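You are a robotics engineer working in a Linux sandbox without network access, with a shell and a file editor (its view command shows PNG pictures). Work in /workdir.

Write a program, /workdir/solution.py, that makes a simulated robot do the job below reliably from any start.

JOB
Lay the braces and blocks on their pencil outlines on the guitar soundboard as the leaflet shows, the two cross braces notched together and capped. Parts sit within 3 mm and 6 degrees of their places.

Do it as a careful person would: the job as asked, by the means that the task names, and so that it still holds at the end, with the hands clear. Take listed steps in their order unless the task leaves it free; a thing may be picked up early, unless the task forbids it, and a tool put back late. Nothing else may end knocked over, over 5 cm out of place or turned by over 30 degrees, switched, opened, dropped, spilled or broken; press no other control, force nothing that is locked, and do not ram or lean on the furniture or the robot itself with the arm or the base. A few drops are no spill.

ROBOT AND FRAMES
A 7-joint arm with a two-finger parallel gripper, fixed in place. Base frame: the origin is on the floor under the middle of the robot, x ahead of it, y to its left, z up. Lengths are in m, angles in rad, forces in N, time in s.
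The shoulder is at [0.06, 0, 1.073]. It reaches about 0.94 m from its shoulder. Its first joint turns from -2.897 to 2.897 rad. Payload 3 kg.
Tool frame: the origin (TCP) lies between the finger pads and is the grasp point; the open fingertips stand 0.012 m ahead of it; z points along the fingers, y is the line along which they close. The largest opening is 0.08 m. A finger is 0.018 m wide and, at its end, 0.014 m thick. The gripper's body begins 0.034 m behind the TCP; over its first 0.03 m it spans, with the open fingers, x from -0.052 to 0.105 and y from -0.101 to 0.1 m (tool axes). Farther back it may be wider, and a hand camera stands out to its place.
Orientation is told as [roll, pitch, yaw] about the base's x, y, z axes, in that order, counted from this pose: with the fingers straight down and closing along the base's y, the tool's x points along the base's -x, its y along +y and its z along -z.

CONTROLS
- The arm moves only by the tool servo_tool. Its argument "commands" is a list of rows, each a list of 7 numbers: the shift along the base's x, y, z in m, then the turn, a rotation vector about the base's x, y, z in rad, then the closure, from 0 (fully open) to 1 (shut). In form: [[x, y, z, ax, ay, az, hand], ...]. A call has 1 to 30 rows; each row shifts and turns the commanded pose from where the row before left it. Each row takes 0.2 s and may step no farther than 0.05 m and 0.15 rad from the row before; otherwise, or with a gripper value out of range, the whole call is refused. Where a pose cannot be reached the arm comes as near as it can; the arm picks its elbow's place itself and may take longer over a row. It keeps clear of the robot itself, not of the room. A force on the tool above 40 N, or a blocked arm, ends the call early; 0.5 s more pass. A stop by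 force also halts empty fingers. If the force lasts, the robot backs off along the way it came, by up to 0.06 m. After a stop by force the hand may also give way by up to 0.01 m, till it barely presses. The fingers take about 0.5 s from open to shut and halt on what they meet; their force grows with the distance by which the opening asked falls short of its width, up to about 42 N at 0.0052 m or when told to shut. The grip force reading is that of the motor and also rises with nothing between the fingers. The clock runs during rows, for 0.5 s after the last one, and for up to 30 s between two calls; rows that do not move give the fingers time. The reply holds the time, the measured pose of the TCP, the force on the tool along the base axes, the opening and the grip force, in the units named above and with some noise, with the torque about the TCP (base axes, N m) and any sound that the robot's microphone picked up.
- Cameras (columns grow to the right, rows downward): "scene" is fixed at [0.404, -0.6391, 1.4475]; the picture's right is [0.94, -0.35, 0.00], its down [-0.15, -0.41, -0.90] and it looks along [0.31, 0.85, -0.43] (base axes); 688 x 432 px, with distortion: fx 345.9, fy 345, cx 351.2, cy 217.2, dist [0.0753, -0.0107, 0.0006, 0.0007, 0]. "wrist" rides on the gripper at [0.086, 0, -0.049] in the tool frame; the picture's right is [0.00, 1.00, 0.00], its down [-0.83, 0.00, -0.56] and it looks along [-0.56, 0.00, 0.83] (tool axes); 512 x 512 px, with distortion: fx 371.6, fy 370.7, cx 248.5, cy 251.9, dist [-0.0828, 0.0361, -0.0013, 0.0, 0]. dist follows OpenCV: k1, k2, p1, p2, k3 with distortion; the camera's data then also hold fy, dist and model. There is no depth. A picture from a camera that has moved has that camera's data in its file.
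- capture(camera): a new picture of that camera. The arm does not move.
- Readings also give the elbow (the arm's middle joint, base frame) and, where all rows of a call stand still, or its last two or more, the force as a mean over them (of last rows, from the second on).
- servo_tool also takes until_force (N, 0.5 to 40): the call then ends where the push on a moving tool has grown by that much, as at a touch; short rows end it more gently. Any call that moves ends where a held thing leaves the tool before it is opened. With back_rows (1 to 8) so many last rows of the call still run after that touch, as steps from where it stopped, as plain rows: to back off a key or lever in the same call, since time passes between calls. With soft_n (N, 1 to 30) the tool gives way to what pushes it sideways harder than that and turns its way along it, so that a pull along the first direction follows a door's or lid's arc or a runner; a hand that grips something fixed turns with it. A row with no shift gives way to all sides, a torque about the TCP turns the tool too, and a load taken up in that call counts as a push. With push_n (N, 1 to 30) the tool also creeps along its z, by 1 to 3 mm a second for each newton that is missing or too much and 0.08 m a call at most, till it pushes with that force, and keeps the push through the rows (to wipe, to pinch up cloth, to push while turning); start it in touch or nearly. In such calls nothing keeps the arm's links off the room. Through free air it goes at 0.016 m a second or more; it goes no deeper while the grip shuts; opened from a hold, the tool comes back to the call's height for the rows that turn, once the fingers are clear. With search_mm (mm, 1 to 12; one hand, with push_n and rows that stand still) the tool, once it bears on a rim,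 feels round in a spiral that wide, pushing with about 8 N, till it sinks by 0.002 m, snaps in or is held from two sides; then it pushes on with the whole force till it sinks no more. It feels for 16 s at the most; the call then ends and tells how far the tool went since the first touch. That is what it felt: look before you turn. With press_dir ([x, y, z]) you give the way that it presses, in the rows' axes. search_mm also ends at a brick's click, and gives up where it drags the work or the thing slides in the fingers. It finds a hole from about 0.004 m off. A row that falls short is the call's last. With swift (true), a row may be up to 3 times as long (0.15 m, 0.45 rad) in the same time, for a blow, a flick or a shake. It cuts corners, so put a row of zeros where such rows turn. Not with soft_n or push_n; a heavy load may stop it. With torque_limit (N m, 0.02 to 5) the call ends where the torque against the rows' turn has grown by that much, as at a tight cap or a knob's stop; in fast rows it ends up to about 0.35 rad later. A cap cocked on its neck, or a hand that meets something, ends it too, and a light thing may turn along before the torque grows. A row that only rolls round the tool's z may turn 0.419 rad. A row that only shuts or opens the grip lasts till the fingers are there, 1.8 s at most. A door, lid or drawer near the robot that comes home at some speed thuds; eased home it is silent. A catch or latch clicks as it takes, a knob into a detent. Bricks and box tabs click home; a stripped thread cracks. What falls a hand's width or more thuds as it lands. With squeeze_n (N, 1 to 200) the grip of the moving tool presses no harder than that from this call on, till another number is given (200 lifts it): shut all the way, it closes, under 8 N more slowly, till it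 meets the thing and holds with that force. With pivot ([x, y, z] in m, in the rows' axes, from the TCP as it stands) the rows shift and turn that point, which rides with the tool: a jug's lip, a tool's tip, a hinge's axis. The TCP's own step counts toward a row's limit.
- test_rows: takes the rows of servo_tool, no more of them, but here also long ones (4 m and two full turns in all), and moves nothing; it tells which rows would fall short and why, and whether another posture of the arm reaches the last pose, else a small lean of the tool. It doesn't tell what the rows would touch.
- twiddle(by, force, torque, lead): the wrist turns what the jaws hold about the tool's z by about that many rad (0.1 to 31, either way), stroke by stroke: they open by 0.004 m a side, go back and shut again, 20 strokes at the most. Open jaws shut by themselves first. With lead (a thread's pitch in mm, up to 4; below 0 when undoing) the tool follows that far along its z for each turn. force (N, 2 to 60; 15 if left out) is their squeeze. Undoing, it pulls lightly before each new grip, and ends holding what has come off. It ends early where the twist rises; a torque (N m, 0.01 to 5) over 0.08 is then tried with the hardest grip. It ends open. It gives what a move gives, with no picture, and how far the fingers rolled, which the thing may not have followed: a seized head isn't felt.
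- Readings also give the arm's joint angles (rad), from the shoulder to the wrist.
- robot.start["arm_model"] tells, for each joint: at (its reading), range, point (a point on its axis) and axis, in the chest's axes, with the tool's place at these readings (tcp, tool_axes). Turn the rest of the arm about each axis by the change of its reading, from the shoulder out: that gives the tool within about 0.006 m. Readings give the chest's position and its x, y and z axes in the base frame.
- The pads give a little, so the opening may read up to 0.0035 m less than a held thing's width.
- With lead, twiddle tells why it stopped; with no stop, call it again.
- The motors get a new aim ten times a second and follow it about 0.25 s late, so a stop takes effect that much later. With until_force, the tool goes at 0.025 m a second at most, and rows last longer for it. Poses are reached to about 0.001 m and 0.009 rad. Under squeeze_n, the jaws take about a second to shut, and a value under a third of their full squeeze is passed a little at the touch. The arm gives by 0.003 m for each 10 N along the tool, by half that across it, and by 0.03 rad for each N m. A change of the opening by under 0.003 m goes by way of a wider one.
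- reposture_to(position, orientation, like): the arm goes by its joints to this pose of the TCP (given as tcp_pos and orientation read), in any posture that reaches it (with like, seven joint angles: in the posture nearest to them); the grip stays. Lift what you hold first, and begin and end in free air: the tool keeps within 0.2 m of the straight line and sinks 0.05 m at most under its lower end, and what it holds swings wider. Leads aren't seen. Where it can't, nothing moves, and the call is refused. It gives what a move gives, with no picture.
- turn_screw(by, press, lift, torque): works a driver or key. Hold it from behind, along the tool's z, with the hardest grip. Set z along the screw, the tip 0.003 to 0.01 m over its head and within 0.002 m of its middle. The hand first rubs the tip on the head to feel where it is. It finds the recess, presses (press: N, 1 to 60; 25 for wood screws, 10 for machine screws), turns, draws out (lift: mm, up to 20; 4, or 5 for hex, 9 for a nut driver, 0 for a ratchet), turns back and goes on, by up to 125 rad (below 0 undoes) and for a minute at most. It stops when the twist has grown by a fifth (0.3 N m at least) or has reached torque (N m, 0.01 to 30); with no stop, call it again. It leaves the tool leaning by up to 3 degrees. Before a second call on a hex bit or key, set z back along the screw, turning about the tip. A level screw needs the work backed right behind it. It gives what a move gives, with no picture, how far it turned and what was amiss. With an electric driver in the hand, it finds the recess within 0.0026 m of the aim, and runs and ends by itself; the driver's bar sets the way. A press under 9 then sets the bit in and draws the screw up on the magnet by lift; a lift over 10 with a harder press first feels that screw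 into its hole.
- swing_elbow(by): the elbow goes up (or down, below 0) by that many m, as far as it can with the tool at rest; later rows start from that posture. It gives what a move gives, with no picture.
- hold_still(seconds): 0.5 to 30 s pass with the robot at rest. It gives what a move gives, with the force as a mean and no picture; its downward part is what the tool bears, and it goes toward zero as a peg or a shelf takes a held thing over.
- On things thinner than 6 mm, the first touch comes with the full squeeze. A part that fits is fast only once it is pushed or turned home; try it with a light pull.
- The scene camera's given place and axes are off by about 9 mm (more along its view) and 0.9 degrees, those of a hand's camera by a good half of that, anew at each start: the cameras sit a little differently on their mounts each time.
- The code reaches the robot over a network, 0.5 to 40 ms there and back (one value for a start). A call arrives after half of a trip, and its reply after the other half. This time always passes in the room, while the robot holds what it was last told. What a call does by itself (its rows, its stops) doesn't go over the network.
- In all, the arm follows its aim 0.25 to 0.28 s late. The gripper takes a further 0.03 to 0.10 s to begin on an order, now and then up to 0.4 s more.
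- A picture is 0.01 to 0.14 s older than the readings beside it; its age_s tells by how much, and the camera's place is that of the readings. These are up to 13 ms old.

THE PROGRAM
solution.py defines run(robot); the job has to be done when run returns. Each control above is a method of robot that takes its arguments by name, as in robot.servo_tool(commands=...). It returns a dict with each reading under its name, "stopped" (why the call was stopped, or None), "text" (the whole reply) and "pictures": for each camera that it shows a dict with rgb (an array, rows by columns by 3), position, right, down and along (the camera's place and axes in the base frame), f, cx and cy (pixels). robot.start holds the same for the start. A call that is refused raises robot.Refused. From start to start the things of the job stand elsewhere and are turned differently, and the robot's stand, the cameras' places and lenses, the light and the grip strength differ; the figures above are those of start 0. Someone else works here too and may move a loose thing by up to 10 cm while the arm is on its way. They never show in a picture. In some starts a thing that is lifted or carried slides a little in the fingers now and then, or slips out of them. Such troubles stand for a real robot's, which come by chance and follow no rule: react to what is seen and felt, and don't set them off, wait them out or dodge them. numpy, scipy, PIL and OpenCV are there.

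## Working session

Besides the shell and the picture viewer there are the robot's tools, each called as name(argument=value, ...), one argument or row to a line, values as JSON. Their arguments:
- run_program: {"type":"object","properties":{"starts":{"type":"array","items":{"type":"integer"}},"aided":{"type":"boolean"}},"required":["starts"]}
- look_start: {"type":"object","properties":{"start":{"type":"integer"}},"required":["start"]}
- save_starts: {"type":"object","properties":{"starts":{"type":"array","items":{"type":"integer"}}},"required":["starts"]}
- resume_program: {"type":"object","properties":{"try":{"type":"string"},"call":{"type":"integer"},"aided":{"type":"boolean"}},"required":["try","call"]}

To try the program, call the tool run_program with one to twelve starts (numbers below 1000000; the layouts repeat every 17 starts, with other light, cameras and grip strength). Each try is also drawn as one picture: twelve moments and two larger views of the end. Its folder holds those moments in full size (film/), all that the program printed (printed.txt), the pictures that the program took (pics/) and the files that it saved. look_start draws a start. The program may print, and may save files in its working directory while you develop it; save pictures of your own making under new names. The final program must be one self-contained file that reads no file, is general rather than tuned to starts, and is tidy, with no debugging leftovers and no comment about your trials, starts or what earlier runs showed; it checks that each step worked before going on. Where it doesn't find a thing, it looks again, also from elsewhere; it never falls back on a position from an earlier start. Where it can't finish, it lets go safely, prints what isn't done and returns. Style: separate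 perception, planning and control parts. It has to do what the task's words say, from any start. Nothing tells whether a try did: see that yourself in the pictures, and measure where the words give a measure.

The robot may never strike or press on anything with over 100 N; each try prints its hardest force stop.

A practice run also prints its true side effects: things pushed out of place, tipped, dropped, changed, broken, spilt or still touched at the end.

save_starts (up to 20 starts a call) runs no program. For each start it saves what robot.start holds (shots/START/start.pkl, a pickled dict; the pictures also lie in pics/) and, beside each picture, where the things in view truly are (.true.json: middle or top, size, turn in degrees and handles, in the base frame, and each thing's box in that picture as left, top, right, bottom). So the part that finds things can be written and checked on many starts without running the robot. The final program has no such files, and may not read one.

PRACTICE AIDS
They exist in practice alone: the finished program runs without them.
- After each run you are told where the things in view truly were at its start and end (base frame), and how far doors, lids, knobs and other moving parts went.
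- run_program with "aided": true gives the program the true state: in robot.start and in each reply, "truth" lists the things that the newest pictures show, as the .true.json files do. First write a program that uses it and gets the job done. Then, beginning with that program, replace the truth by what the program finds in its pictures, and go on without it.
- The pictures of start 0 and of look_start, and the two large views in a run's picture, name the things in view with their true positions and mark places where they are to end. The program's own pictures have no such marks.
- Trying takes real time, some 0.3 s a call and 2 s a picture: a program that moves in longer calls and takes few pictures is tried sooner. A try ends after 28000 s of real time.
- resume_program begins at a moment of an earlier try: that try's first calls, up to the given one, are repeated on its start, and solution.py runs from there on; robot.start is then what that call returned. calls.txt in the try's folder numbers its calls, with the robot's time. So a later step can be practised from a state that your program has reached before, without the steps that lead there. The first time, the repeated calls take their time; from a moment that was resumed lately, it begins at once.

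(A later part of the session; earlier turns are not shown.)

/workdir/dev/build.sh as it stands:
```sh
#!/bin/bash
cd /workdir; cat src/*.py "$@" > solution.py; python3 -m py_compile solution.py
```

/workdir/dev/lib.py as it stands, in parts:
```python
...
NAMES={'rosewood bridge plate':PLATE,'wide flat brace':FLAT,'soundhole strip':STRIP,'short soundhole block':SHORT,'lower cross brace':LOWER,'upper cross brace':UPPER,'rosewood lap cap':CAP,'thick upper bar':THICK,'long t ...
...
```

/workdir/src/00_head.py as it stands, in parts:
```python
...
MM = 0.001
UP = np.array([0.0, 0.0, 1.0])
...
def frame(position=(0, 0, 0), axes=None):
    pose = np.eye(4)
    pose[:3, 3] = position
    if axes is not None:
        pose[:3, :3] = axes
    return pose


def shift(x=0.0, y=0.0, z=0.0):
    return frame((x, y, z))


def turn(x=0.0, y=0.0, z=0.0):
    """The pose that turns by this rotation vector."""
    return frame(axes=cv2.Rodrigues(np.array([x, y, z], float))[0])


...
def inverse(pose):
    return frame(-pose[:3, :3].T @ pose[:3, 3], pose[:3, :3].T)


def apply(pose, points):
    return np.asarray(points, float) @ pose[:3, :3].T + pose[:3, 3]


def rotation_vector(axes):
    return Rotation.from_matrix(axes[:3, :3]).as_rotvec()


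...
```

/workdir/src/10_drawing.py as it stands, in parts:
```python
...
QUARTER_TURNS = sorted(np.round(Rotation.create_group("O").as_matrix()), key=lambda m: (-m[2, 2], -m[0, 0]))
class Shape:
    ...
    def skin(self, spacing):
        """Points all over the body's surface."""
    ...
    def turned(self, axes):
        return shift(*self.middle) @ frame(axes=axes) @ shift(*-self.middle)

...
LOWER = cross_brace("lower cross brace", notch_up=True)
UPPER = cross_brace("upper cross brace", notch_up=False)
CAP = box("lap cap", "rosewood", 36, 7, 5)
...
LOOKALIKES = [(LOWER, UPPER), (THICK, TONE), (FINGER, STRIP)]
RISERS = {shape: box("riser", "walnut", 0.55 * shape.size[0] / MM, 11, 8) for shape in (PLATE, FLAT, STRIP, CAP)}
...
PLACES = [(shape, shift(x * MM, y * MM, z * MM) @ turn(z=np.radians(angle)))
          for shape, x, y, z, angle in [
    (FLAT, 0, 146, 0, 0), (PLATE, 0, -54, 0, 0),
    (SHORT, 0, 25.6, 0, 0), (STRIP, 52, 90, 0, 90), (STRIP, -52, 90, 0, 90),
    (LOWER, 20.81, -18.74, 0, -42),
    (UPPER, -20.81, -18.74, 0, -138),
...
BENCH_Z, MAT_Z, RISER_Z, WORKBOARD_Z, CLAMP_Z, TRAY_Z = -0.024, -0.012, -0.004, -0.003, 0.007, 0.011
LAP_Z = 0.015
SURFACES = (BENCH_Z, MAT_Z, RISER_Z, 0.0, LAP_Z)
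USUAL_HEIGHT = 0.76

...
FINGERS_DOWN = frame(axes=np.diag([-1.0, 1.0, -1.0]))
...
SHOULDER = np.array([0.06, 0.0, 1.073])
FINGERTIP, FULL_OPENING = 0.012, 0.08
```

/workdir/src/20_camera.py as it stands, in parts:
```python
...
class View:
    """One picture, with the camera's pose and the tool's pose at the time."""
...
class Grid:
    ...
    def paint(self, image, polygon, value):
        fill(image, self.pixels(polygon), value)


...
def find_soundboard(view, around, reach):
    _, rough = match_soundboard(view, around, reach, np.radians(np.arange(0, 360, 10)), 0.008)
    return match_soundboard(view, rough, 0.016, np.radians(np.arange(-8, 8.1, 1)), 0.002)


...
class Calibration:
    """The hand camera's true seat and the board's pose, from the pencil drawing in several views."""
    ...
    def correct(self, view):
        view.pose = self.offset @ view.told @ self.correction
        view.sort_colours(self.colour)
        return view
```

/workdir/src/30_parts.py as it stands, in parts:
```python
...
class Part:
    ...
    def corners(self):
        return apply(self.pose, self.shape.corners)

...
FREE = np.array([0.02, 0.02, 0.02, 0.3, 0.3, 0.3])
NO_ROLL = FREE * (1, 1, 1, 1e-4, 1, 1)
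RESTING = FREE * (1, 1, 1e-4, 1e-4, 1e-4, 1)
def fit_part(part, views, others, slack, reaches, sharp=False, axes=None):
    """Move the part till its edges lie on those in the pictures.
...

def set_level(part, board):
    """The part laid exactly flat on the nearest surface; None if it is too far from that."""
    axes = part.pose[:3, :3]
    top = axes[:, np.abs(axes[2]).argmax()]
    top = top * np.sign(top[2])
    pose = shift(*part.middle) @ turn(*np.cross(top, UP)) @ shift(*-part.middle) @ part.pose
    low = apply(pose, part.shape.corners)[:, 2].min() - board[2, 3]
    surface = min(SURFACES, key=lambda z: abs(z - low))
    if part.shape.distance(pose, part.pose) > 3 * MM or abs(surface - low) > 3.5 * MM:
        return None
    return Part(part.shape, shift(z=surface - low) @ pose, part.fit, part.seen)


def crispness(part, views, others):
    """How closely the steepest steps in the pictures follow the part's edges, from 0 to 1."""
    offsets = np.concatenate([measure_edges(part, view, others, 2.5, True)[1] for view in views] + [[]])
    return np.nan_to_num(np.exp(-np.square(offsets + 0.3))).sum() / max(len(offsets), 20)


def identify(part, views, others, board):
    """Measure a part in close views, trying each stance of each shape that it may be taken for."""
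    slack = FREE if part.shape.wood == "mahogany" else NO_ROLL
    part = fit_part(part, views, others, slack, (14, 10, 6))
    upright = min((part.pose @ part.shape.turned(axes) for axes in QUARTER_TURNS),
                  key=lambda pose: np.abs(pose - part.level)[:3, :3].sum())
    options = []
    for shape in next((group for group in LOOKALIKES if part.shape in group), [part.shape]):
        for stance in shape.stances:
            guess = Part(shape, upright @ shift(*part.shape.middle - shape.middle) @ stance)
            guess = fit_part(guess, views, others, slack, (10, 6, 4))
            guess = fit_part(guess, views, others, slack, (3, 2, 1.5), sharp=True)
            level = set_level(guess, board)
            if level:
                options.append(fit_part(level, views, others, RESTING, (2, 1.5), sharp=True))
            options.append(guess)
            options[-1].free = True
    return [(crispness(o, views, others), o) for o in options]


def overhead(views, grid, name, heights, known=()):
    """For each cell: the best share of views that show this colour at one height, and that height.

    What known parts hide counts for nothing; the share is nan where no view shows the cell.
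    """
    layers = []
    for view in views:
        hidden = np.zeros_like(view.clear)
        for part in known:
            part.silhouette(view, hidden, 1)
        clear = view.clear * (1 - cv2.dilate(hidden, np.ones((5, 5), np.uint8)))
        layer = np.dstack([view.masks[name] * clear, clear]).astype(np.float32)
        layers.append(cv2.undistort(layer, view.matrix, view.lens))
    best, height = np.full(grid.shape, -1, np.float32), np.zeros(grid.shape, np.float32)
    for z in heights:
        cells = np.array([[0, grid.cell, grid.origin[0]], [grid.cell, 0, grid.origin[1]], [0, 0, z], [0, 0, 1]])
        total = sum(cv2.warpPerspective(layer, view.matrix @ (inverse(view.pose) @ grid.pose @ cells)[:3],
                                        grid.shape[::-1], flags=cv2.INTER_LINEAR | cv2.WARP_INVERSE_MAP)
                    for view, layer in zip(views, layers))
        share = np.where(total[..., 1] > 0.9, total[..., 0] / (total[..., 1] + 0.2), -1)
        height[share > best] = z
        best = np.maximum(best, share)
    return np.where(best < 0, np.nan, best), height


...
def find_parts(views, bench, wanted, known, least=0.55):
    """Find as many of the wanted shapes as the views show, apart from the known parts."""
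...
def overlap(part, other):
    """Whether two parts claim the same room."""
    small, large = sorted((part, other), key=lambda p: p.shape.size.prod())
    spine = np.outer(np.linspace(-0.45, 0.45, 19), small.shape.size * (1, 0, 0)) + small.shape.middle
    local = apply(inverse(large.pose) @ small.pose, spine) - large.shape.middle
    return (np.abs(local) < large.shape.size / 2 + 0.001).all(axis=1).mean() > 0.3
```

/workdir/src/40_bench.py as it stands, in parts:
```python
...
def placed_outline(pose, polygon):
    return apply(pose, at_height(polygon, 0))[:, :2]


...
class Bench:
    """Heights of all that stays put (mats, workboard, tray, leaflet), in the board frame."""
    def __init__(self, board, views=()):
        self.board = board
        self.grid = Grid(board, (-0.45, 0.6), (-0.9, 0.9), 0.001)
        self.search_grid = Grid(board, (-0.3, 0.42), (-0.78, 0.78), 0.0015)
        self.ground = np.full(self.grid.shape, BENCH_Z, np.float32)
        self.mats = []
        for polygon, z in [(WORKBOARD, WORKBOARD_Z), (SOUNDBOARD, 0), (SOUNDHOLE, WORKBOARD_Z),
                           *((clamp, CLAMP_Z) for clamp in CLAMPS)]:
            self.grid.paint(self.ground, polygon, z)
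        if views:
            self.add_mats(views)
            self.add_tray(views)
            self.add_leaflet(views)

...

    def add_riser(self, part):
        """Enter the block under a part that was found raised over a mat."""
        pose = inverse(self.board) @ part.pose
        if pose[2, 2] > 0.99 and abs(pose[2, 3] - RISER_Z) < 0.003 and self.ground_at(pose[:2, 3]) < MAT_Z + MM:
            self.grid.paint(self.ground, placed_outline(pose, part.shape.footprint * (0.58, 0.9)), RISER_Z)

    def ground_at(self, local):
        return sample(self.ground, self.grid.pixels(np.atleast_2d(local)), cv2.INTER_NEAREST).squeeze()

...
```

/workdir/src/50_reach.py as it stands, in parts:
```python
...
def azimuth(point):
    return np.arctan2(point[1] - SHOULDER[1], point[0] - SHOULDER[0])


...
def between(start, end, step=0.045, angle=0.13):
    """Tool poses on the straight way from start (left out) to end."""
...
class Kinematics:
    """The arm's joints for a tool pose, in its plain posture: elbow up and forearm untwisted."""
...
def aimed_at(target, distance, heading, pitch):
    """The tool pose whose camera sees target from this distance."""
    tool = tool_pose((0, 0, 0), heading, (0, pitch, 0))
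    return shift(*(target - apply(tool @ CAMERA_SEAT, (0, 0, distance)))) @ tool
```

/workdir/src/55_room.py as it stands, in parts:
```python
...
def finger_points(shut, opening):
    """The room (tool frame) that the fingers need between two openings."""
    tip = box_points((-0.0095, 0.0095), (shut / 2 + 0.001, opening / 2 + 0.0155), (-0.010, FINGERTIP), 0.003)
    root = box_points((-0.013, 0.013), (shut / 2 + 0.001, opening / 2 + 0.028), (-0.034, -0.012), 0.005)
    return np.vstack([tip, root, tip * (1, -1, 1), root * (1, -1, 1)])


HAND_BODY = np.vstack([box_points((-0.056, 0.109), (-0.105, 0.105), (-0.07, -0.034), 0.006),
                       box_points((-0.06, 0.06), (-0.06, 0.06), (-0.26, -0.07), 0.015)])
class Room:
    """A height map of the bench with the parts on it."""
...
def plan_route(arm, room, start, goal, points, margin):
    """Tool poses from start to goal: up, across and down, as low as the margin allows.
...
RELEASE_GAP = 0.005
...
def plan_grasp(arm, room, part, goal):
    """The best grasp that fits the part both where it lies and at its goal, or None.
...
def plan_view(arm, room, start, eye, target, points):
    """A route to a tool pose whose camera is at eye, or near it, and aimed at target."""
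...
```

```bash
cd /workdir && python3 - <<'E'
p='src/30_parts.py'; s=open(p).read()
a=s.index('def set_level'); b=s.index('def crispness')
s=s[:a]+'''def set_level(part, bench, within):
    """The part laid exactly flat on the surface under it; None if it is too far from that."""
    axes = part.pose[:3, :3]
    top = axes[:, np.abs(axes[2]).argmax()]
    pose = shift(*part.middle) @ turn(*np.cross(top * np.sign(top[2]), UP)) @ shift(*-part.middle) @ part.pose
    local = apply(inverse(bench.board) @ pose, part.shape.skin(0.005))
    surfaces = set(bench.ground_at(local).tolist())
    if part.shape in RISERS and np.isclose(max(surfaces), MAT_Z):
        surfaces.add(RISER_Z)
    if part.shape is CAP:
        surfaces.add(LAP_Z)
    drop = min((local[:, 2].min() - z for z in surfaces), key=abs)
    if max(part.shape.distance(pose, part.pose), abs(drop)) > within:
        return None
    return Part(part.shape, shift(z=-drop) @ pose, part.fit, part.seen)


'''+s[b:]
a=s.index('def identify'); b=s.index('def overhead')
s=s[:a]+'''def identify(part, views, others, bench):
    """Measure a part in close views, trying each stance of each shape that it may be taken for.

    The fit of the part that is returned is its crispness.
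    """
    slack = FREE if part.shape.wood == "mahogany" else NO_ROLL
    part = fit_part(part, views, others, slack, (14, 10, 6))
    upright = min((part.pose @ part.shape.turned(axes) for axes in QUARTER_TURNS),
                  key=lambda pose: np.abs(pose - part.level)[:3, :3].sum())
    options = []
    for shape in next((group for group in LOOKALIKES if part.shape in group), [part.shape]):
        for stance in shape.stances:
            guess = Part(shape, upright @ shift(*part.shape.middle - shape.middle) @ stance)
            guess = fit_part(guess, views, others, slack, (10, 6, 4))
            for start, freedom, favour in ((guess, slack, 0), (set_level(guess, bench, 4.5 * MM), RESTING, 0.15)):
                if start:
                    option = fit_part(start, views, others, freedom, (4, 3, 2, 1.5), sharp=True)
                    option.fit = crispness(option, views, others)
                    options.append((option.fit + favour, option))
    return max(options, key=lambda option: option[0])[1]


'''+s[b:]
open(p,'w').write(s)

p='src/10_drawing.py'; s=open(p).read()
s=s.replace('''SURFACES = (BENCH_Z, MAT_Z, RISER_Z, 0.0, LAP_Z)
''','')
open(p,'w').write(s)

p='src/40_bench.py'; s=open(p).read()
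s=s.replace("self.mats = []\n","self.mats, self.risers = [], []\n")
a=s.index('    def add_riser'); b=s.index('    def ground_at')
s=s[:a]+'''    def add_riser(self, riser):
        if not any(overlap(riser, other) for other in self.risers):
            self.risers.append(riser)
            self.grid.paint(self.ground, placed_outline(inverse(self.board) @ riser.pose, riser.shape.footprint), RISER_Z)

    def note_riser_under(self, part):
        """Enter the block under a thin part that lies raised over a mat."""
        pose = inverse(self.board) @ part.pose
        if part.shape in RISERS and pose[2, 2] > 0.999 and abs(pose[2, 3] - RISER_Z) < 0.5 * MM:
            self.add_riser(Part(RISERS[part.shape], part.pose @ shift(z=MAT_Z - RISER_Z)))

'''+s[b:]
open(p,'w').write(s)
E
cat > src/60_control.py <<'E'
# ======================================================================================
# Control: the arm and the hand
# ======================================================================================

class Trouble(Exception):
    """A step didn't go as planned."""


class Arm:
    """Moves the tool through poses, and keeps the last readings.

    Rows are steps of the commanded pose, which the robot doesn't tell; aim is an estimate
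    of it, drawn toward the measured pose after each call.
    """

    def __init__(self, robot):
        self.robot, self.kinematics = robot, Kinematics(robot.start)
        self.reading = robot.start
        self.aim = self.pose
        self.closure = max(0.0, 1 - self.opening / FULL_OPENING)

    @property
    def pose(self):
        axes = Rotation.from_euler("xyz", self.reading["orientation"]).as_matrix()
        return frame(self.reading["tcp_pos"], axes) @ FINGERS_DOWN

    @property
    def opening(self):
        return self.reading["width"]

    def error(self, goal):
        """The shift and the turn that are left to the goal."""
        return goal[:3, 3] - self.pose[:3, 3], rotation_vector(goal @ inverse(self.pose))

    def send(self, path, **options):
        """One call along a path that begins at the aim; tells why it was stopped, if it was."""
        rows = [[*(b[:3, 3] - a[:3, 3]), *rotation_vector(b @ inverse(a)), self.closure] for a, b in zip(path, path[1:])]
        self.reading = self.robot.servo_tool(commands=np.array(rows).tolist(), **options)
        gap, spin = self.error(path[-1])
        travel = np.abs(path[-1] - path[0]).max()
        if self.reading["stopped"] or np.linalg.norm(gap) > 4 * MM or np.linalg.norm(spin) > 0.03:
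            share = 1
        else:
            share = 0 if travel == 0 else 0.35 if travel < 0.03 else 0.1
        self.aim = frame(path[-1][:3, 3] - share * gap, (turn(*-share * spin) @ path[-1])[:3, :3])
        return self.reading["stopped"]

    def follow(self, poses, step=0.045, **options):
        """Go through the poses on straight lines; tells why it was stopped, if it was."""
        for _ in range(12):
            path, reached = [self.aim], 0
            for pose in poses:
                path += between(path[-1], pose, step)
                reached += len(path) <= 31
            stopped = self.send(path[:31], **options)
            poses = poses[reached:]
            if stopped or not poses:
                return stopped
        return "no headway"

    def go(self, poses, step=0.045):
        """Move through free air."""
        for last_try in (False, True):
            stopped = self.follow(poses, step)
            if stopped:
                raise Trouble(f"the arm was stopped: {stopped}")
            gap, spin = self.error(poses[-1])
            if np.linalg.norm(gap) < 0.008 and np.linalg.norm(spin) < 0.06:
                return
            if last_try or np.linalg.norm(gap) > 0.04:
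                raise Trouble("the arm fell short")
            poses = poses[-1:]

    def travel(self, route, step=0.045):
        """Go along a route leg by leg, keeping the elbow up."""
        for goal in route:
            legs = between(self.aim, goal, 0.35, 1.3)
            for pose in legs if np.abs(goal - self.aim).max() > 0.003 else []:
                self.go([pose], step)
                if abs(self.reading["joint angles"][2]) > 0.5:
                    self.raise_elbow()

    def raise_elbow(self):
        try:
            self.reading = self.robot.swing_elbow(by=0.3)
        except self.robot.Refused:
            return
        self.aim = self.pose

    def settle(self, goal, within, tries=5):
        """The joints stick a little, so nudge the tool till it rests near enough."""
        for _ in range(tries):
            self.go([goal])
            gap, spin = self.error(goal)
            if np.abs(gap).max() < within and np.abs(spin).max() < 0.008:
                return

    def feel(self, goal, force, step=0.001):
        """Creep toward the goal till something bears on the tool; tells whether something did."""
        return self.follow([goal], step, until_force=force) is not None

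    def open_to(self, opening):
        self.closure = float(np.clip(1 - opening / FULL_OPENING, 0, 1))
        self.send([self.aim] * 3)

    def shut(self, squeeze):
        self.closure = 1.0
        self.send([self.aim] * 5, squeeze_n=squeeze)

    def picture(self):
        return View(self.robot.capture(camera="wrist")["pictures"]["wrist"], self.pose, self.opening)


E
cat > src/70_job.py <<'E'
# ======================================================================================
# The job
# ======================================================================================

SQUEEZE = 20
CRISP_ENOUGH = 0.3


class Job:
    def __init__(self, robot):
        self.robot, self.arm = robot, Arm(robot)
        self.kinematics = self.arm.kinematics
        self.parts, self.laid = [], {}

    # ---- looking ----

    def find_board(self):
        arm = self.arm
        _, board = find_soundboard(View(self.robot.start["pictures"]["scene"]), shift(SHOULDER[0], 0, USUAL_HEIGHT), 0.85)
        bearing = azimuth(board[:3, 3])
        arm.travel([shift(z=max(0, 1.08 - arm.pose[2, 3])) @ arm.pose, aimed_at(board[:3, 3], 0.38, bearing, 0.45)])
        views = [arm.picture()]
        _, board = find_soundboard(views[0], board, 0.12)
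        for distance, heading, pitch in [(0.26, -1.5, 0), (0.22, -0.6, 0.45), (0.22, 0.3, 0), (0.26, 1.5, 0),
                                         (0.30, 2.9, 0.1), (0.24, 1.2, 0.5)]:
            arm.travel([aimed_at(board[:3, 3], distance, bearing + heading, pitch)])
            views.append(arm.picture())
        self.calibration = Calibration(views, board)
        self.board = self.calibration.board
        self.bench = Bench(self.board)

    def picture(self):
        return self.calibration.correct(self.arm.picture())

    def hand(self):
        return np.vstack([HAND_BODY, finger_points(0, round(self.arm.opening, 2) + 0.005)])

    def look(self, eye, target):
        route = plan_view(self.kinematics, Room(self.bench, self.parts), self.arm.aim, eye, target, self.hand())
        if route is None:
            return []
        self.arm.travel(route)
        return [self.picture()]

    def survey(self):
        self.arm.open_to(FULL_OPENING)
        views = []
        for row, x in enumerate((0.13, -0.02, -0.17)):
            for y in np.linspace(-0.55, 0.55, 6)[::1 - 2 * (row % 2)]:
                views += self.look(apply(self.board, (x, 0.93 * y, 0.34)), apply(self.board, (1.15 * x + 0.03, y, 0)))
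        risers, self.bench = self.bench.risers, Bench(self.board, views)
        for riser in risers:
            self.bench.add_riser(riser)
        self.parts = list(self.laid.values())
        self.search(views)

    def search(self, views):
        wanted = [shape for shape, _ in PLACES]
        for part in self.parts:
            if part.shape in wanted:
                wanted.remove(part.shape)
        found = find_parts(views, self.bench, wanted, self.parts)
        for part in found:
            self.parts.append(set_level(part, self.bench, 4 * MM) or part)
            self.bench.note_riser_under(self.parts[-1])
        return found

    def others(self, part):
        return [other for other in self.parts if other is not part]

    def examine(self, part):
        """Measure a part from three sides."""
        distance = max(0.16, 0.85 * part.shape.size[0]) + part.shape.size[2]
        views = []
        for bearing in (1.9, 0.3, -1.25):
            eye = apply(part.level @ turn(z=bearing), distance * np.array([0.57, 0, 0.82]))
            views += self.look(eye, part.middle)
        found = identify(part, views, self.others(part) + self.bench.risers, self.bench)
        if found.fit < CRISP_ENOUGH:
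            self.parts.remove(part)
            self.search(views)
            raise Trouble(f"the {part.shape.name} isn't where it was seen")
        part.shape, part.pose = found.shape, found.pose

    # ---- handling ----

    def move_to(self, goal, room, points, step=0.045):
        route = plan_route(self.kinematics, room, self.arm.aim, goal, points, 0.025)
        if route is None:
            raise Trouble("there is no way for the arm")
        self.arm.travel(route, step)

    def take(self, part, grasp):
        arm, pick = self.arm, part.pose @ grasp.hold
        self.move_to(shift(z=0.06) @ pick, Room(self.bench, self.parts), self.hand())
        arm.open_to(grasp.opening)
        check = fit_part(part, [self.picture()], self.others(part) + self.bench.risers, RESTING * 0.1, (10, 6, 4))
        if check.fit < 0.3 or part.shape.distance(check.pose, part.pose) > 4 * MM:
            raise Trouble(f"the {part.shape.name} has been moved")
        arm.settle(shift(z=0.006 + part.corners[:, 2].max() - (pick[2, 3] - FINGERTIP)) @ pick, 0.8 * MM)
        arm.feel(pick, 3, 0.002)
        if arm.error(pick)[0][2] < -2 * MM:
            raise Trouble(f"the fingers met something over the {part.shape.name}")
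        arm.shut(SQUEEZE)
        if not -3.5 * MM < arm.opening - grasp.width < 1.5 * MM:
            raise Trouble(f"the fingers didn't shut on the {part.shape.name}")
        return inverse(arm.pose) @ centred(part, arm.pose)

    def carry(self, part, grasp):
        arm = self.arm
        held = self.take(part, grasp)
        self.picture()
        place = grasp.goal @ inverse(held)
        room = Room(self.bench, self.others(part))
        load = np.vstack([self.hand(), apply(held, part.shape.skin(0.003))])
        arm.go([shift(z=0.01) @ arm.aim], 0.005)
        self.move_to(shift(z=0.025) @ place, room, load, 0.03)
        self.picture()
        if part.shape is UPPER:
            self.mate(place)
        else:
            self.set_down(place)
        part.pose = arm.pose @ held
        self.picture()
        self.let_go(grasp.width)

    def set_down(self, place):
        arm = self.arm
        for _ in range(4):
            arm.settle(shift(z=0.004) @ place, 0.6 * MM)
            arm.feel(shift(z=-0.004) @ place, 2.5)
            if np.abs(arm.error(place)[0][:2]).max() < 0.8 * MM:
                break

    def mate(self, place):
        arm = self.arm
        for attempt in range(12):
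            arm.settle(shift(z=max(0.003, min(0.018, arm.pose[2, 3] - place[2, 3] + 0.002))) @ place, 0.4 * MM)
            arm.feel(shift(z=-0.003) @ place, 3)
            if arm.pose[2, 3] - place[2, 3] < 1.5 * MM:
                return
        raise Trouble("the notches don't meet")

    def let_go(self, width):
        arm = self.arm
        arm.open_to(min(width + RELEASE_GAP, FULL_OPENING))
        arm.go([shift(z=0.03) @ arm.aim], 0.006)

    # ---- the steps ----

    def goal(self, number):
        shape, place = PLACES[number]
        if shape in (UPPER, CAP):
            under = next(n for n, (s, _) in enumerate(PLACES) if s is LOWER)
            return self.laid[under].pose @ inverse(PLACES[under][1]) @ place
        return self.board @ place

    def lay(self, number):
        shape = PLACES[number][0]
        for attempt in range(6):
            try:
                goal = self.goal(number)
                spare = [p for p in self.parts if p.shape is shape and p not in self.laid.values()]
                if not spare:
                    self.survey()
                    continue
                part = min(spare, key=lambda p: np.linalg.norm(p.middle - goal[:3, 3]))
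                self.examine(part)
                if part.shape is not shape:
                    continue
                if lies_at(part, goal):
                    self.laid[number] = part
                    return True
                grasp = plan_grasp(self.kinematics, Room(self.bench, self.others(part)), part, goal)
                if grasp is None:
                    raise Trouble(f"there is no way to hold the {shape.name}")
                self.carry(part, grasp)
            except Trouble as trouble:
                print(trouble)
                self.let_go(self.arm.opening + 0.003)
        return False
E
cat >> src/55_room.py <<'E'
def centred(part, tool):
    """The part's pose once the pads have shut on it and lined it up between them."""
    axes = part.pose[:3, :3]
    across = axes[:, np.abs(tool[:3, 1] @ axes).argmax()]
    across = across * np.sign(across @ tool[:3, 1])
    pivot = tool[:3, 3] + across * ((part.middle - tool[:3, 3]) @ across)
    return shift(*tool[:3, 3]) @ turn(*np.cross(across, tool[:3, 1])) @ shift(*-pivot) @ part.pose


def lies_at(part, goal, within=1.5 * MM):
    """Whether the part's middle is this near to the goal's, and its corners not much farther."""
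    return (np.linalg.norm(part.middle - apply(goal, part.shape.middle)) < within
            and part.shape.distance(part.pose, goal) < 1.5 * within)


E
cat > dev/t_rec.py <<'E'
import pickle,time
np.set_printoptions(suppress=True,linewidth=190,precision=2)
LOG=[];TAG=['cal'];TRUTH=[[]]
def _picture(self):
    r=self.robot.capture(camera='wrist'); p=dict(r['pictures']['wrist'])
    TRUTH[0]=r.get('truth') or []
    LOG.append(dict(tag=TAG[0],pic=p,tool=self.pose,opening=self.opening,truth=r.get('truth'),joints=self.reading['joint angles'],aim=self.aim))
    return View(p,self.pose,self.opening)
Arm.picture=_picture
def _wrap(cls,name,before=None,after=None):
    f=getattr(cls,name)
    def g(self,*a,**k):
        if before: before(self,*a,**k)
        r=f(self,*a,**k)
        if after: after(self,r,*a,**k)
        return r
    setattr(cls,name,g)
def _true(pt):
    if not TRUTH[0]: return None
    return min(TRUTH[0],key=lambda t:np.linalg.norm(np.array(t.get('centre',(9,9,9)))-pt))
def _tag(n): TAG[0]=n
_wrap(Job,'survey',lambda s,*a:_tag('survey%d'%len(LOG) if s.parts else 'survey'),lambda s,r,*a:print('survey',len(s.parts),'parts'))
def _ex(s,r,p):
    t=_true(p.middle); loc=inverse(s.board)@p.pose
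    print('  examined',p.shape.name,(apply(inverse(s.board),p.middle)*1e3).round(1),'yaw %.1f tilt %.1f'%(np.degrees(np.arctan2(loc[1,0],loc[0,0])),np.degrees(np.arccos(np.clip(loc[2,2],-1,1)))),'err',t and ((p.middle-t['centre'])*1e3).round(1),'t',s.arm.reading['t'],'pic',len(LOG))
_wrap(Job,'examine',lambda s,p:_tag('close%d'%len(LOG)),_ex)
_wrap(Job,'take',lambda s,p,g:(_tag('take%d'%len(LOG)),print('  take',(g.hold[:3,3]*1e3).round(1),'lean %.0f'%np.degrees(np.arccos(-g.hold[2,2])),'open',g.opening)),lambda s,r,p,g:print('  held w %.1f f %.1f'%(s.arm.opening*1e3,s.arm.reading['grip_force']),(r[:3,3]*1e3).round(1)))
_wrap(Arm,'feel',None,lambda s,r,g,*a:print('   feel',r,(-s.error(g)[0]*1e3).round(2),np.degrees(-s.error(g)[1]).round(2),s.reading['wrist_force']))
_wrap(Arm,'raise_elbow',lambda s:_e.__setitem__(0,(s.reading['joint angles'][2],s.pose)),lambda s,r:ELB.append((round(_e[0][0],1),round(s.reading['joint angles'][2],1),round(np.linalg.norm(s.error(_e[0][1])[0])*1e3))))
_e=[0];ELB=[]
def dump(job,robot):
    print('elbow',len(ELB),ELB[:25])
    pickle.dump(dict(log=LOG,board=job.board,truth=robot.start.get('truth'),parts=[(p.shape.name,p.pose) for p in job.parts]),open('rec.pkl','wb'))
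E
cat > dev/t_all.py <<'E'
def run(robot):
    job=Job(robot)
    try:
        job.find_board(); job.survey()
        for n in range(17):
            print('PLACE',n,PLACES[n][0].name); 
            if not job.lay(n): print('FAILED'); break
    finally:
        dump(job,robot)
E
dev/build.sh dev/t_rec.py dev/t_all.py
cat > dev/pg.py <<'E'
exec(open('dev/lib.py').read())
SH={s.name:s for s in NAMES.values()}
for i in map(int,sys.argv[1:]):
    cal,views,tags,truth=load(i); r=pickle.load(open(f'rec/{i}.pkl','rb'))
    kin=Kinematics(pickle.load(open(f'shots/{i%17}/start.pkl','rb')))
    b=Bench(cal.board,[v for v,t in zip(views,tags) if t=="survey"])
    parts=[Part(SH[n],p) for n,p in r['parts']]
    parts=[set_level(p,b,0.004) or p for p in parts]
    for p in parts: b.note_riser_under(p)
    laid=[]
    for shape,place in PLACES:
        goal=cal.board@place; c=[p for p in parts if p.shape is shape and p not in laid]
        if not c: continue
        p=c[0]; t=time.time()
        g=plan_grasp(kin,Room(b,[q for q in parts if q is not p]),p,goal)
        print(i,shape.name,g and ((g.hold[:3,3]*1e3).round(1),'lean %.0f'%np.degrees(np.arccos(-g.hold[2,2])),g.width,g.opening),'%.1fs'%(time.time()-t))
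        p.pose=goal; laid.append(p)
E
python3 dev/pg.py 17 32
```

```text
17 wide flat brace (array([ 0.,  0., 13.]), 'lean 0', np.float64(0.016), np.float64(0.023)) 0.4s
17 bridge plate (array([-0.,  0., 13.]), 'lean 0', np.float64(0.032), np.float64(0.044)) 0.1s
17 short soundhole block None 0.1s
17 soundhole strip (array([ 0.,  0., 13.]), 'lean 0', np.float64(0.01), np.float64(0.022)) 0.1s
17 soundhole strip (array([ 0.,  0., 13.]), 'lean 0', np.float64(0.01), np.float64(0.022)) 0.2s
17 lower cross brace (array([ 0. , -0. , 16.9]), 'lean 0', np.float64(0.007), np.float64(0.019)) 0.3s
17 upper cross brace (array([ 0. , -0. , 16.9]), 'lean 0', np.float64(0.007), np.float64(0.019)) 0.3s
17 lap cap (array([ 0.,  0., 13.]), 'lean 0', np.float64(0.007), np.float64(0.019)) 0.1s
17 thick upper bar (array([ 2.1,  0. , 19.8]), 'lean 10', np.float64(0.01), np.float64(0.022)) 0.5s
17 long tone bar (array([ 0. ,  0. , 13.9]), 'lean 0', np.float64(0.006), np.float64(0.018000000000000002)) 0.2s
17 long tone bar (array([24.1, -0. , 16.4]), 'lean 20', np.float64(0.006), np.float64(0.018000000000000002)) 1.5s
17 finger brace (array([ 0. ,  0. , 13.5]), 'lean 0', np.float64(0.006), np.float64(0.018000000000000002)) 0.2s
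17 finger brace (array([ 0. ,  0. , 13.5]), 'lean 0', np.float64(0.006), np.float64(0.018000000000000002)) 0.2s
17 finger brace (array([ 0. ,  0. , 13.5]), 'lean 0', np.float64(0.006), np.float64(0.018000000000000002)) 0.1s
17 finger brace (array([ 0. ,  0. , 13.5]), 'lean 0', np.float64(0.006), np.float64(0.018000000000000002)) 0.2s
17 neck block (array([ 0.,  0., 46.]), 'lean 0', np.float64(0.028), np.float64(0.04)) 0.2s
17 tail block (array([ 0.,  0., 46.]), 'lean 0', np.float64(0.016), np.float64(0.028)) 0.1s
32 wide flat brace (array([ 0.,  0., 13.]), 'lean 0', np.float64(0.016), np.float64(0.023)) 0.1s
32 bridge plate (array([-0.,  0., 13.]), 'lean 0', np.float64(0.032), np.float64(0.044)) 0.1s
32 short soundhole block None 0.1s
32 soundhole strip (array([ 0. ,  0. , 15.4]), 'lean 0', np.float64(0.01), np.float64(0.022)) 0.1s
32 soundhole strip (array([ 0.,  0., 13.]), 'lean 0', np.float64(0.01), np.float64(0.022)) 0.1s
32 lower cross brace (array([ 0. , -0. , 16.9]), 'lean 0', np.float64(0.007), np.float64(0.019)) 0.2s
32 upper cross brace (array([ 0. , -0. , 16.9]), 'lean 0', np.float64(0.007), np.float64(0.019)) 0.2s
32 lap cap (array([ 0.,  0., 13.]), 'lean 0', np.float64(0.007), np.float64(0.019)) 0.1s
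32 thick upper bar (array([ 0. ,  0. , 18.3]), 'lean 0', np.float64(0.01), np.float64(0.022)) 0.1s
32 long tone bar (array([ 0. ,  0. , 13.9]), 'lean 0', np.float64(0.006), np.float64(0.018000000000000002)) 0.1s
32 long tone bar (array([ 0. ,  0. , 13.9]), 'lean 0', np.float64(0.006), np.float64(0.018000000000000002)) 0.1s
32 finger brace (array([ 0. ,  0. , 13.5]), 'lean 0', np.float64(0.006), np.float64(0.018000000000000002)) 0.1s
32 finger brace (array([ 0. ,  0. , 13.5]), 'lean 0', np.float64(0.006), np.float64(0.018000000000000002)) 0.1s
32 finger brace (array([ 0. ,  0. , 13.5]), 'lean 0', np.float64(0.006), np.float64(0.018000000000000002)) 0.1s
32 finger brace (array([ 0. ,  0. , 13.5]), 'lean 0', np.float64(0.006), np.float64(0.018000000000000002)) 0.1s
32 neck block None 0.3s
```

run_program(
  starts=[2,3,9],
  aided=true,
)

```text
start 2: the program ran to its end; ended at 591 s after 399 calls; force stops 0; side effects: none; picture: runs/011_start2/film.png
truly, at the start (base frame, m): rosewood bridge plate middle [0.333, 0.623, 0.762], turned -45.0 degrees; wide flat brace middle [0.29, 0.645, 0.762], turned 45.0 degrees; soundhole strip middle [0.196, 0.553, 0.763], turned 45.0 degrees; soundhole strip middle [0.146, 0.504, 0.763], turned 45.0 degrees; short soundhole block middle [0.216, 0.658, 0.756], turned -74.0 degrees; lower cross brace middle [0.174, 0.663, 0.759], turned 45.0 degrees; upper cross brace middle [0.2, 0.749, 0.747], turned -137.0 degrees; rosewood lap cap middle [0.237, 0.528, 0.762], turned 45.0 degrees; thick upper bar middle [0.798, 0.11, 0.76], turned 45.0 degrees; long tone bar middle [0.769, 0.139, 0.758], turned 45.0 degrees; long tone bar middle [0.739, 0.169, 0.758], turned 45.0 degrees; neck block middle [0.699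, 0.0, 0.78], turned -166.0 degrees; tail block middle [0.647, 0.062, 0.78], turned -87.0 degrees; finger brace middle [0.747, 0.253, 0.757], turned 45.0 degrees; finger brace middle [0.69, 0.197, 0.757], turned 45.0 degrees; finger brace middle [0.634, 0.14, 0.757], turned 45.0 degrees
truly, at the end (base frame, m): rosewood bridge plate middle [0.496, 0.331, 0.766], turned -45.0 degrees; wide flat brace middle [0.354, 0.474, 0.766], turned 45.0 degrees; soundhole strip middle [0.431, 0.471, 0.767], turned 135.0 degrees; soundhole strip middle [0.357, 0.397, 0.767], turned 135.0 degrees; short soundhole block middle [0.439, 0.387, 0.768], turned -135.0 degrees; lower cross brace middle [0.486, 0.372, 0.771], turned 3.0 degrees; upper cross brace middle [0.2, 0.749, 0.747], turned -137.0 degrees; rosewood lap cap middle [0.237, 0.528, 0.762], turned 45.0 degrees; thick upper bar middle [0.798, 0.11, 0.76], turned 45.0 degrees; long tone bar middle [0.769, 0.139, 0.758], turned 45.0 degrees; long tone bar middle [0.739, 0.169, 0.758], turned 45.0 degrees; neck block middle [0.699, 0.0, 0.78], turned -166.0 degrees; tail block middle [0.647, 0.062, 0.78], turned -87.0 degrees; finger brace middle [0.747, 0.253, 0.757], turned 45.0 degrees; finger brace middle [0.69, 0.197, 0.757], turned 45.0 degrees; finger brace middle [0.634, 0.14, 0.757], turned 45.0 degrees
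6.2 313.9  -1. ] yaw 179.8 tilt 0.0 err [ 0.1 -0.2 -0. ] t 288.6 pic 58
  take [ 0.  0. 13.] lean 0 open 0.022
   feel False [-0.49 -0.65 -0.35] [-0.16  0.    0.14] [0.2, 0.1, -0.2]
  held w 9.0 f 18.0 [-0.9  0.  12.6]
   feel True [0.4  0.18 3.7 ] [-0.04 -0.04 -0.15] [-0.6, -0.5, -0.5]
  examined soundhole strip [52.7 90.   3. ] yaw -90.2 tilt 0.0 err [ 0.1 -0.1 -0. ] t 330.3 pic 65
PLACE 4 soundhole strip
  examined soundhole strip [-126.2  314.3   -1. ] yaw 179.6 tilt 0.0 err [ 0.1 -0.2 -0. ] t 344.2 pic 68
  take [ 0.  0. 13.] lean 0 open 0.022
   feel False [-1.92  0.32 -0.25] [ 0.16 -0.    0.11] [0.9, 0.3, 0.5]
  held w 9.1 f 19.1 [-1.1 -0.  12.7]
   feel True [ 0.04 -0.37  3.3 ] [ 0.08 -0.08 -0.04] [-0.4, 0.1, 0.5]
  examined soundhole strip [-52.1  89.7   3. ] yaw -90.0 tilt 0.0 err [ 0.  -0.2 -0. ] t 384.2 pic 75
PLACE 5 lower cross brace
  examined lower cross brace [  5.9 407.5  -4.8] yaw -0.4 tilt 0.1 err [ 0.1  0.  -0.9] t 406.5 pic 78
  take [-0.   0.  16.9] lean 0 open 0.019
   feel False [ 1.04  0.6  -0.81] [ 0.06  0.03 -0.04] [0.5, 0.8, -0.1]
  held w 6.3 f 26.4 [ 1.2 -0.  16.1]
   feel True [-1.3  -0.52  3.46] [-0.24  0.12  0.13] [-1.0, 0.0, 0.7]
   feel True [0.   0.18 3.76] [-0.11 -0.1  -0.16] [-0.6, 1.0, 0.7]
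  examined lower cross brace [ 21.3 -18.8   7.1] yaw -42.3 tilt 0.1 err [-0.4 -0.3  0.1] t 457.4 pic 85
PLACE 6 upper cross brace
  examined upper cross brace [ 84.8 449.9 -17. ] yaw 178.5 tilt 0.2 err [ 0.1 -0.3 -0. ] t 472.6 pic 88
there is no way to hold the upper cross brace
  examined upper cross brace [ 84.9 449.9 -16.7] yaw 178.5 tilt 0.2 err [ 0.1 -0.2  0.3] t 494.4 pic 91
there is no way to hold the upper cross brace
  examined upper cross brace [ 85.  450.  -16.7] yaw 178.5 tilt 0.1 err [ 0.2 -0.1  0.2] t 515.8 pic 94
there is no way to hold the upper cross brace
  examined upper cross brace [ 85.  450.  -16.5] yaw 178.5 tilt 0.2 err [ 0.2 -0.1  0.4] t 537.3 pic 97
there is no way to hold the upper cross brace
  examined upper cross brace [ 84.8 450.  -17. ] yaw 178.5 tilt 0.2 err [ 0.  -0.2 -0. ] t 558.5 pic 100
there is no way to hold the upper cross brace
  examined upper cross brace [ 84.9 450.  -16.5] yaw 178.5 tilt 0.2 err [ 0.  -0.1  0.5] t 583.1 pic 103
there is no way to hold the upper cross brace
FAILED
elbow 13 [(0.6, 0.6, 0), (0.6, 0.6, 0), (0.8, 0.5, 1), (0.6, 0.6, 1), (0.6, 0.6, 0), (0.6, 0.4, 1), (0.7, 0.2, 1), (-0.8, -0.2, 1), (0.6, 0.5, 0), (0.7, 0.2, 0), (0.7, 0.2, 1), (-0.5, -0.4, 0), (-0.6, -0.5, 1)]

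start 3: the program ran to its end; ended at 1245 s after 874 calls; force stops 1, the hardest at 40 N; side effects: none; picture: runs/011_start3/film.png
truly, at the start (base frame, m): rosewood bridge plate middle [0.258, 0.622, 0.762], turned -45.0 degrees; wide flat brace middle [0.215, 0.643, 0.762], turned 45.0 degrees; soundhole strip middle [0.122, 0.55, 0.763], turned 45.0 degrees; soundhole strip middle [0.072, 0.501, 0.763], turned 45.0 degrees; short soundhole block middle [0.088, 0.448, 0.756], turned 3.0 degrees; lower cross brace middle [0.101, 0.686, 0.759], turned 44.0 degrees; upper cross brace middle [0.024, 0.689, 0.747], turned 49.0 degrees; rosewood lap cap middle [0.163, 0.526, 0.762], turned 45.0 degrees; thick upper bar middle [0.802, 0.168, 0.76], turned -128.0 degrees; long tone bar middle [0.631, 0.03, 0.758], turned -46.0 degrees; long tone bar middle [0.668, 0.169, 0.758], turned 45.0 degrees; neck block middle [0.685, 0.08, 0.78], turned 9.0 degrees; tail block middle [0.54, 0.016, 0.78], turned 11.0 degrees; finger brace middle [0.676, 0.253, 0.757], turned 45.0 degrees; finger brace middle [0.619, 0.197, 0.757], turned 45.0 degrees; finger brace middle [0.563, 0.14, 0.757], turned 45.0 degrees
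truly, at the end (base frame, m): rosewood bridge plate middle [0.429, 0.323, 0.766], turned -47.0 degrees; wide flat brace middle [0.283, 0.472, 0.766], turned 45.0 degrees; soundhole strip middle [0.359, 0.47, 0.767], turned -44.0 degrees; soundhole strip middle [0.286, 0.395, 0.767], turned 135.0 degrees; short soundhole block middle [0.369, 0.387, 0.768], turned -134.0 degrees; lower cross brace middle [0.415, 0.37, 0.771], turned 3.0 degrees; upper cross brace middle [0.386, 0.34, 0.771], turned -92.0 degrees; rosewood lap cap middle [0.163, 0.526, 0.762], turned 45.0 degrees; thick upper bar middle [0.802, 0.168, 0.76], turned -128.0 degrees; long tone bar middle [0.631, 0.03, 0.758], turned -46.0 degrees; long tone bar middle [0.668, 0.169, 0.758], turned 45.0 degrees; neck block middle [0.685, 0.08, 0.78], turned 9.0 degrees; tail block middle [0.54, 0.016, 0.78], turned 11.0 degrees; finger brace middle [0.676, 0.253, 0.757], turned 45.0 degrees; finger brace middle [0.619, 0.197, 0.757], turned 45.0 degrees; finger brace middle [0.563, 0.14, 0.757], turned 45.0 degrees
21.7 -18.7   7.8] yaw -41.3 tilt 0.3 err [-0.6 -0.1 -0.6] t 705.4 pic 121
  take [-0.   0.  16.9] lean 0 open 0.019
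   feel False [0.88 1.3  1.41] [ 0.23  0.06 -0.18] [0.6, 0.5, 0.2]
  held w 6.5 f 21.6 [ 1.  -0.  18.4]
   feel True [1.21 1.47 5.19] [-0.    0.07  0.15] [0.6, 0.4, 0.6]
   feel True [ 0.01 -0.63  5.19] [-0.1  -0.16 -0.25] [-0.6, 0.1, 0.7]
  examined lower cross brace [ 20.6 -19.6   7.6] yaw -41.4 tilt 0.1 err [ 0.3 -0.5 -0.8] t 747.9 pic 128
  take [-0.   0.  16.9] lean 0 open 0.019
   feel False [ 1.23 -1.22  0.78] [-0.07  0.18 -0.05] [0.1, -0.1, 0.6]
  held w 6.4 f 21.0 [ 1.1 -0.  17.7]
   feel True [0.26 0.57 3.9 ] [-0.11 -0.14  0.04] [-0.2, -0.7, -0.1]
  examined lower cross brace [ 21.5 -18.1   7.1] yaw -41.2 tilt 0.1 err [-0.2  0.2 -1.3] t 788.7 pic 135
  take [-0.   0.  18.1] lean 0 open 0.019
   feel False [ 1.08 -0.62 -0.54] [-0.05 -0.09 -0.09] [0.9, 0.6, -0.2]
  held w 6.8 f 22.3 [ 1.1  0.  17.6]
   feel True [ 0.37 -0.53  3.43] [ 0.01 -0.2   0.04] [0.1, 0.3, -0.2]
  examined lower cross brace [ 20.5 -19.4   7.8] yaw -41.4 tilt 0.0 err [ 0.1  0.6 -0.6] t 830.6 pic 142
  take [-0.   0.  16.9] lean 0 open 0.019
   feel False [ 0.15 -0.35 -0.63] [ 0.12 -0.09  0.14] [-0.7, 0.2, 0.1]
  held w 6.8 f 21.6 [ 0.2 -0.  16.1]
   feel True [-0.64  1.13  4.11] [-0.13  0.2  -0.02] [-0.3, -0.6, 1.1]
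   feel True [-1.14  0.03  4.31] [-0.11 -0.08 -0.02] [-0.2, 0.3, -0.7]
   feel True [ 0.36 -0.77  4.21] [ 0.11  0.1  -0.13] [-0.4, -0.2, 1.3]
  examined lower cross brace [ 20.6 -19.1   7.3] yaw -41.4 tilt 0.1 err [-0.1  0.8 -1.1] t 878.1 pic 149
PLACE 6 upper cross brace
survey 14 parts
  examined upper cross brace [-25.8 482.7 -15.3] yaw 4.5 tilt 0.0 err [-0.2 -0.4  0.4] t 983.0 pic 170
  take [ 0.  -0.  18.1] lean 0 open 0.019
   feel False [ 0.72  0.8  -1.76] [-0.02  0.02  0.28] [0.3, -0.9, 0.1]
  held w 6.8 f 20.9 [-1.5 -0.  17.5]
   feel True [-0.39 -0.09  4.35] [0.09 0.02 0.27] [0.5, 0.2, 0.2]
  examined lower cross brace [-21.9 -20.1   7.6] yaw -136.4 tilt 0.2 err [-0.1 -0.2 -0.8] t 1030.2 pic 177
survey 13 parts
survey 13 parts
survey 14 parts
FAILED
elbow 48 [(-0.6, -0.6, 0), (-0.7, -0.7, 0), (-0.7, -0.7, 0), (0.5, 0.5, 1), (0.5, 0.5, 0), (0.5, 0.3, 1), (0.6, 0.6, 0), (0.5, 0.4, 1), (0.7, 0.3, 1), (0.7, 0.7, 0), (0.6, 0.6, 1), (0.6, 0.6, 0), (0.6, 0.6, 0), (0.8, 0.7, 0), (0.6, 0.4, 2), (0.5, 0.3, 0), (0.5, 0.4, 1), (-0.6, -0.5, 1), (0.6, 0.6, 0), (0.5, 0.5, 0), (0.5, 0.5, 0), (0.6, 0.1, 0), (-0.5, -0.4, 0), (-0.7, -0.4, 1), (-0.6, -0.1, 0)]

start 9: the program ran to its end; ended at 936 s after 723 calls; force stops 0; side effects: none; picture: runs/011_start9/film.png
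truly, at the start (base frame, m): rosewood bridge plate middle [0.292, 0.648, 0.762], turned -45.0 degrees; wide flat brace middle [0.249, 0.67, 0.762], turned 45.0 degrees; soundhole strip middle [0.155, 0.578, 0.763], turned 45.0 degrees; soundhole strip middle [0.105, 0.528, 0.763], turned 45.0 degrees; short soundhole block middle [0.081, 0.674, 0.756], turned -138.0 degrees; lower cross brace middle [0.108, 0.775, 0.748], turned -135.0 degrees; upper cross brace middle [0.164, 0.657, 0.759], turned 45.0 degrees; rosewood lap cap middle [0.196, 0.553, 0.762], turned 45.0 degrees; thick upper bar middle [0.614, 0.154, 0.76], turned 44.0 degrees; long tone bar middle [0.733, 0.175, 0.758], turned 45.0 degrees; long tone bar middle [0.562, 0.013, 0.746], turned 132.0 degrees; neck block middle [0.71, -0.013, 0.768], turned -154.0 degrees; tail block middle [0.65, 0.071, 0.78], turned 29.0 degrees; finger brace middle [0.711, 0.288, 0.757], turned 45.0 degrees; finger brace middle [0.655, 0.232, 0.757], turned 45.0 degrees; finger brace middle [0.598, 0.175, 0.757], turned 45.0 degrees
truly, at the end (base frame, m): rosewood bridge plate middle [0.459, 0.367, 0.766], turned -44.0 degrees; wide flat brace middle [0.318, 0.508, 0.766], turned 45.0 degrees; soundhole strip middle [0.394, 0.506, 0.767], turned 135.0 degrees; soundhole strip middle [0.321, 0.432, 0.767], turned 135.0 degrees; short soundhole block middle [0.404, 0.423, 0.768], turned -135.0 degrees; lower cross brace middle [0.448, 0.406, 0.771], turned 2.0 degrees; upper cross brace middle [0.42, 0.377, 0.771], turned -93.0 degrees; rosewood lap cap middle [0.196, 0.553, 0.762], turned 45.0 degrees; thick upper bar middle [0.614, 0.154, 0.76], turned 44.0 degrees; long tone bar middle [0.733, 0.175, 0.758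], turned 45.0 degrees; long tone bar middle [0.562, 0.013, 0.746], turned 132.0 degrees; neck block middle [0.71, -0.013, 0.768], turned -154.0 degrees; tail block middle [0.65, 0.071, 0.78], turned 29.0 degrees; finger brace middle [0.711, 0.288, 0.757], turned 45.0 degrees; finger brace middle [0.655, 0.232, 0.757], turned 45.0 degrees; finger brace middle [0.598, 0.175, 0.757], turned 45.0 degrees
  held w 6.5 f 28.4 [-0.5 -0.  18.1]
   feel True [ 0.44  0.9  10.51] [-0.39  0.03 -0.35] [0.4, -0.1, 0.7]
   feel True [-0.76 -0.2  10.11] [0.07 0.01 0.11] [-0.1, 0.9, 0.3]
   feel True [-0.46  0.1  10.01] [0.07 0.01 0.11] [-0.5, 0.3, 0.1]
   feel True [-0.36  0.3   9.71] [0.07 0.01 0.11] [0.5, 1.0, 0.8]
   feel True [-0.16  0.5   9.91] [-0.27  0.02 -0.41] [0.1, 0.1, 0.9]
   feel True [0.84 0.2  9.71] [0.19 0.   0.11] [-0.4, 0.1, 0.0]
   feel True [0.04 0.2  2.71] [ 0.01  0.01 -0.01] [-0.3, 0.2, -0.1]
  examined upper cross brace [-21.4 -17.6   6.6] yaw -137.5 tilt 0.0 err [-0.9 -0.6 -0.2] t 746.5 pic 120
  take [ 0.  -0.  18.1] lean 0 open 0.019
   feel False [-1.06  1.04 -0.66] [0.11 0.11 0.08] [0.4, 0.4, -0.4]
  held w 6.6 f 25.5 [ 0.  -0.  17.4]
   feel True [ 1.81 -0.66 16.54] [ 0.3   0.11 -0.01] [0.2, 0.2, 0.1]
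   feel True [ 0.01 -0.26 10.74] [-0.21  0.13 -0.01] [0.7, 0.1, -0.2]
   feel True [ 0.01 -0.16 10.24] [ 0.3   0.11 -0.01] [-0.4, -0.8, -0.2]
   feel True [ 0.11 -0.16  9.84] [-0.12 -0.39  0.05] [-0.1, 0.2, 0.2]
   feel True [ 0.11 -0.26  9.64] [ 0.42  0.1  -0.01] [-0.3, 0.2, -0.7]
   feel True [0.01 0.24 9.54] [-0.1   0.13 -0.01] [0.3, -0.1, -0.4]
   feel True [-0.09  0.74  8.24] [-0.12 -0.39  0.05] [-0.3, 0.1, 0.1]
   feel True [ 0.21 -0.56  3.24] [ 0.13  0.06 -0.06] [0.4, 0.0, 0.7]
  examined upper cross brace [-21.9 -18.7   6.5] yaw -137.7 tilt 0.1 err [-0.5 -0.8 -0.4] t 819.3 pic 127
  take [ 0.  -0.  18.1] lean 0 open 0.019
   feel False [-0.22 -1.06 -1.18] [-0.   -0.34  0.22] [-0.9, -0.6, 0.1]
  held w 6.6 f 25.7 [-0.9 -0.  17.1]
   feel True [ 0.15 -0.29  9.16] [-0.13 -0.1  -0.01] [0.1, 0.5, 0.0]
   feel True [0.25 0.11 9.16] [-0.13 -0.1  -0.01] [-0.5, -0.3, -0.5]
   feel True [-0.25 -0.09  8.56] [ 0.39 -0.01 -0.01] [-0.7, -1.0, 0.1]
   feel True [-0.35 -0.59  9.26] [-0.12  0.01 -0.01] [0.0, 0.6, -0.5]
   feel True [0.85 1.01 9.76] [ 0.28 -0.    0.11] [0.3, 0.3, -0.7]
   feel True [-0.75 -1.19  2.56] [-0.24  0.02  0.11] [0.9, -0.3, 0.4]
  examined lower cross brace [-22.2 -18.1   6.7] yaw -137.4 tilt 0.0 err [-1.2 -0.6 -0.2] t 880.2 pic 134
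survey 15 parts
FAILED
elbow 24 [(-0.5, -0.5, 0), (-0.7, -0.7, 0), (-0.7, -0.7, 0), (-0.7, -0.4, 1), (0.6, 0.6, 1), (0.6, 0.6, 0), (0.6, 0.4, 1), (0.5, 0.4, 1), (0.5, 0.3, 1), (0.6, 0.1, 1), (0.5, 0.5, 0), (0.5, 0.5, 0), (0.5, 0.5, 0), (0.6, 0.5, 0), (0.7, 0.3, 0), (0.6, 0.6, 0), (0.5, 0.5, 0), (0.5, 0.2, 1), (0.5, 0.5, 1), (0.5, 0.5, 0), (0.7, 0.5, 1), (0.7, 0.2, 0), (0.6, 0.6, 1), (0.6, 0.6, 0)]
```

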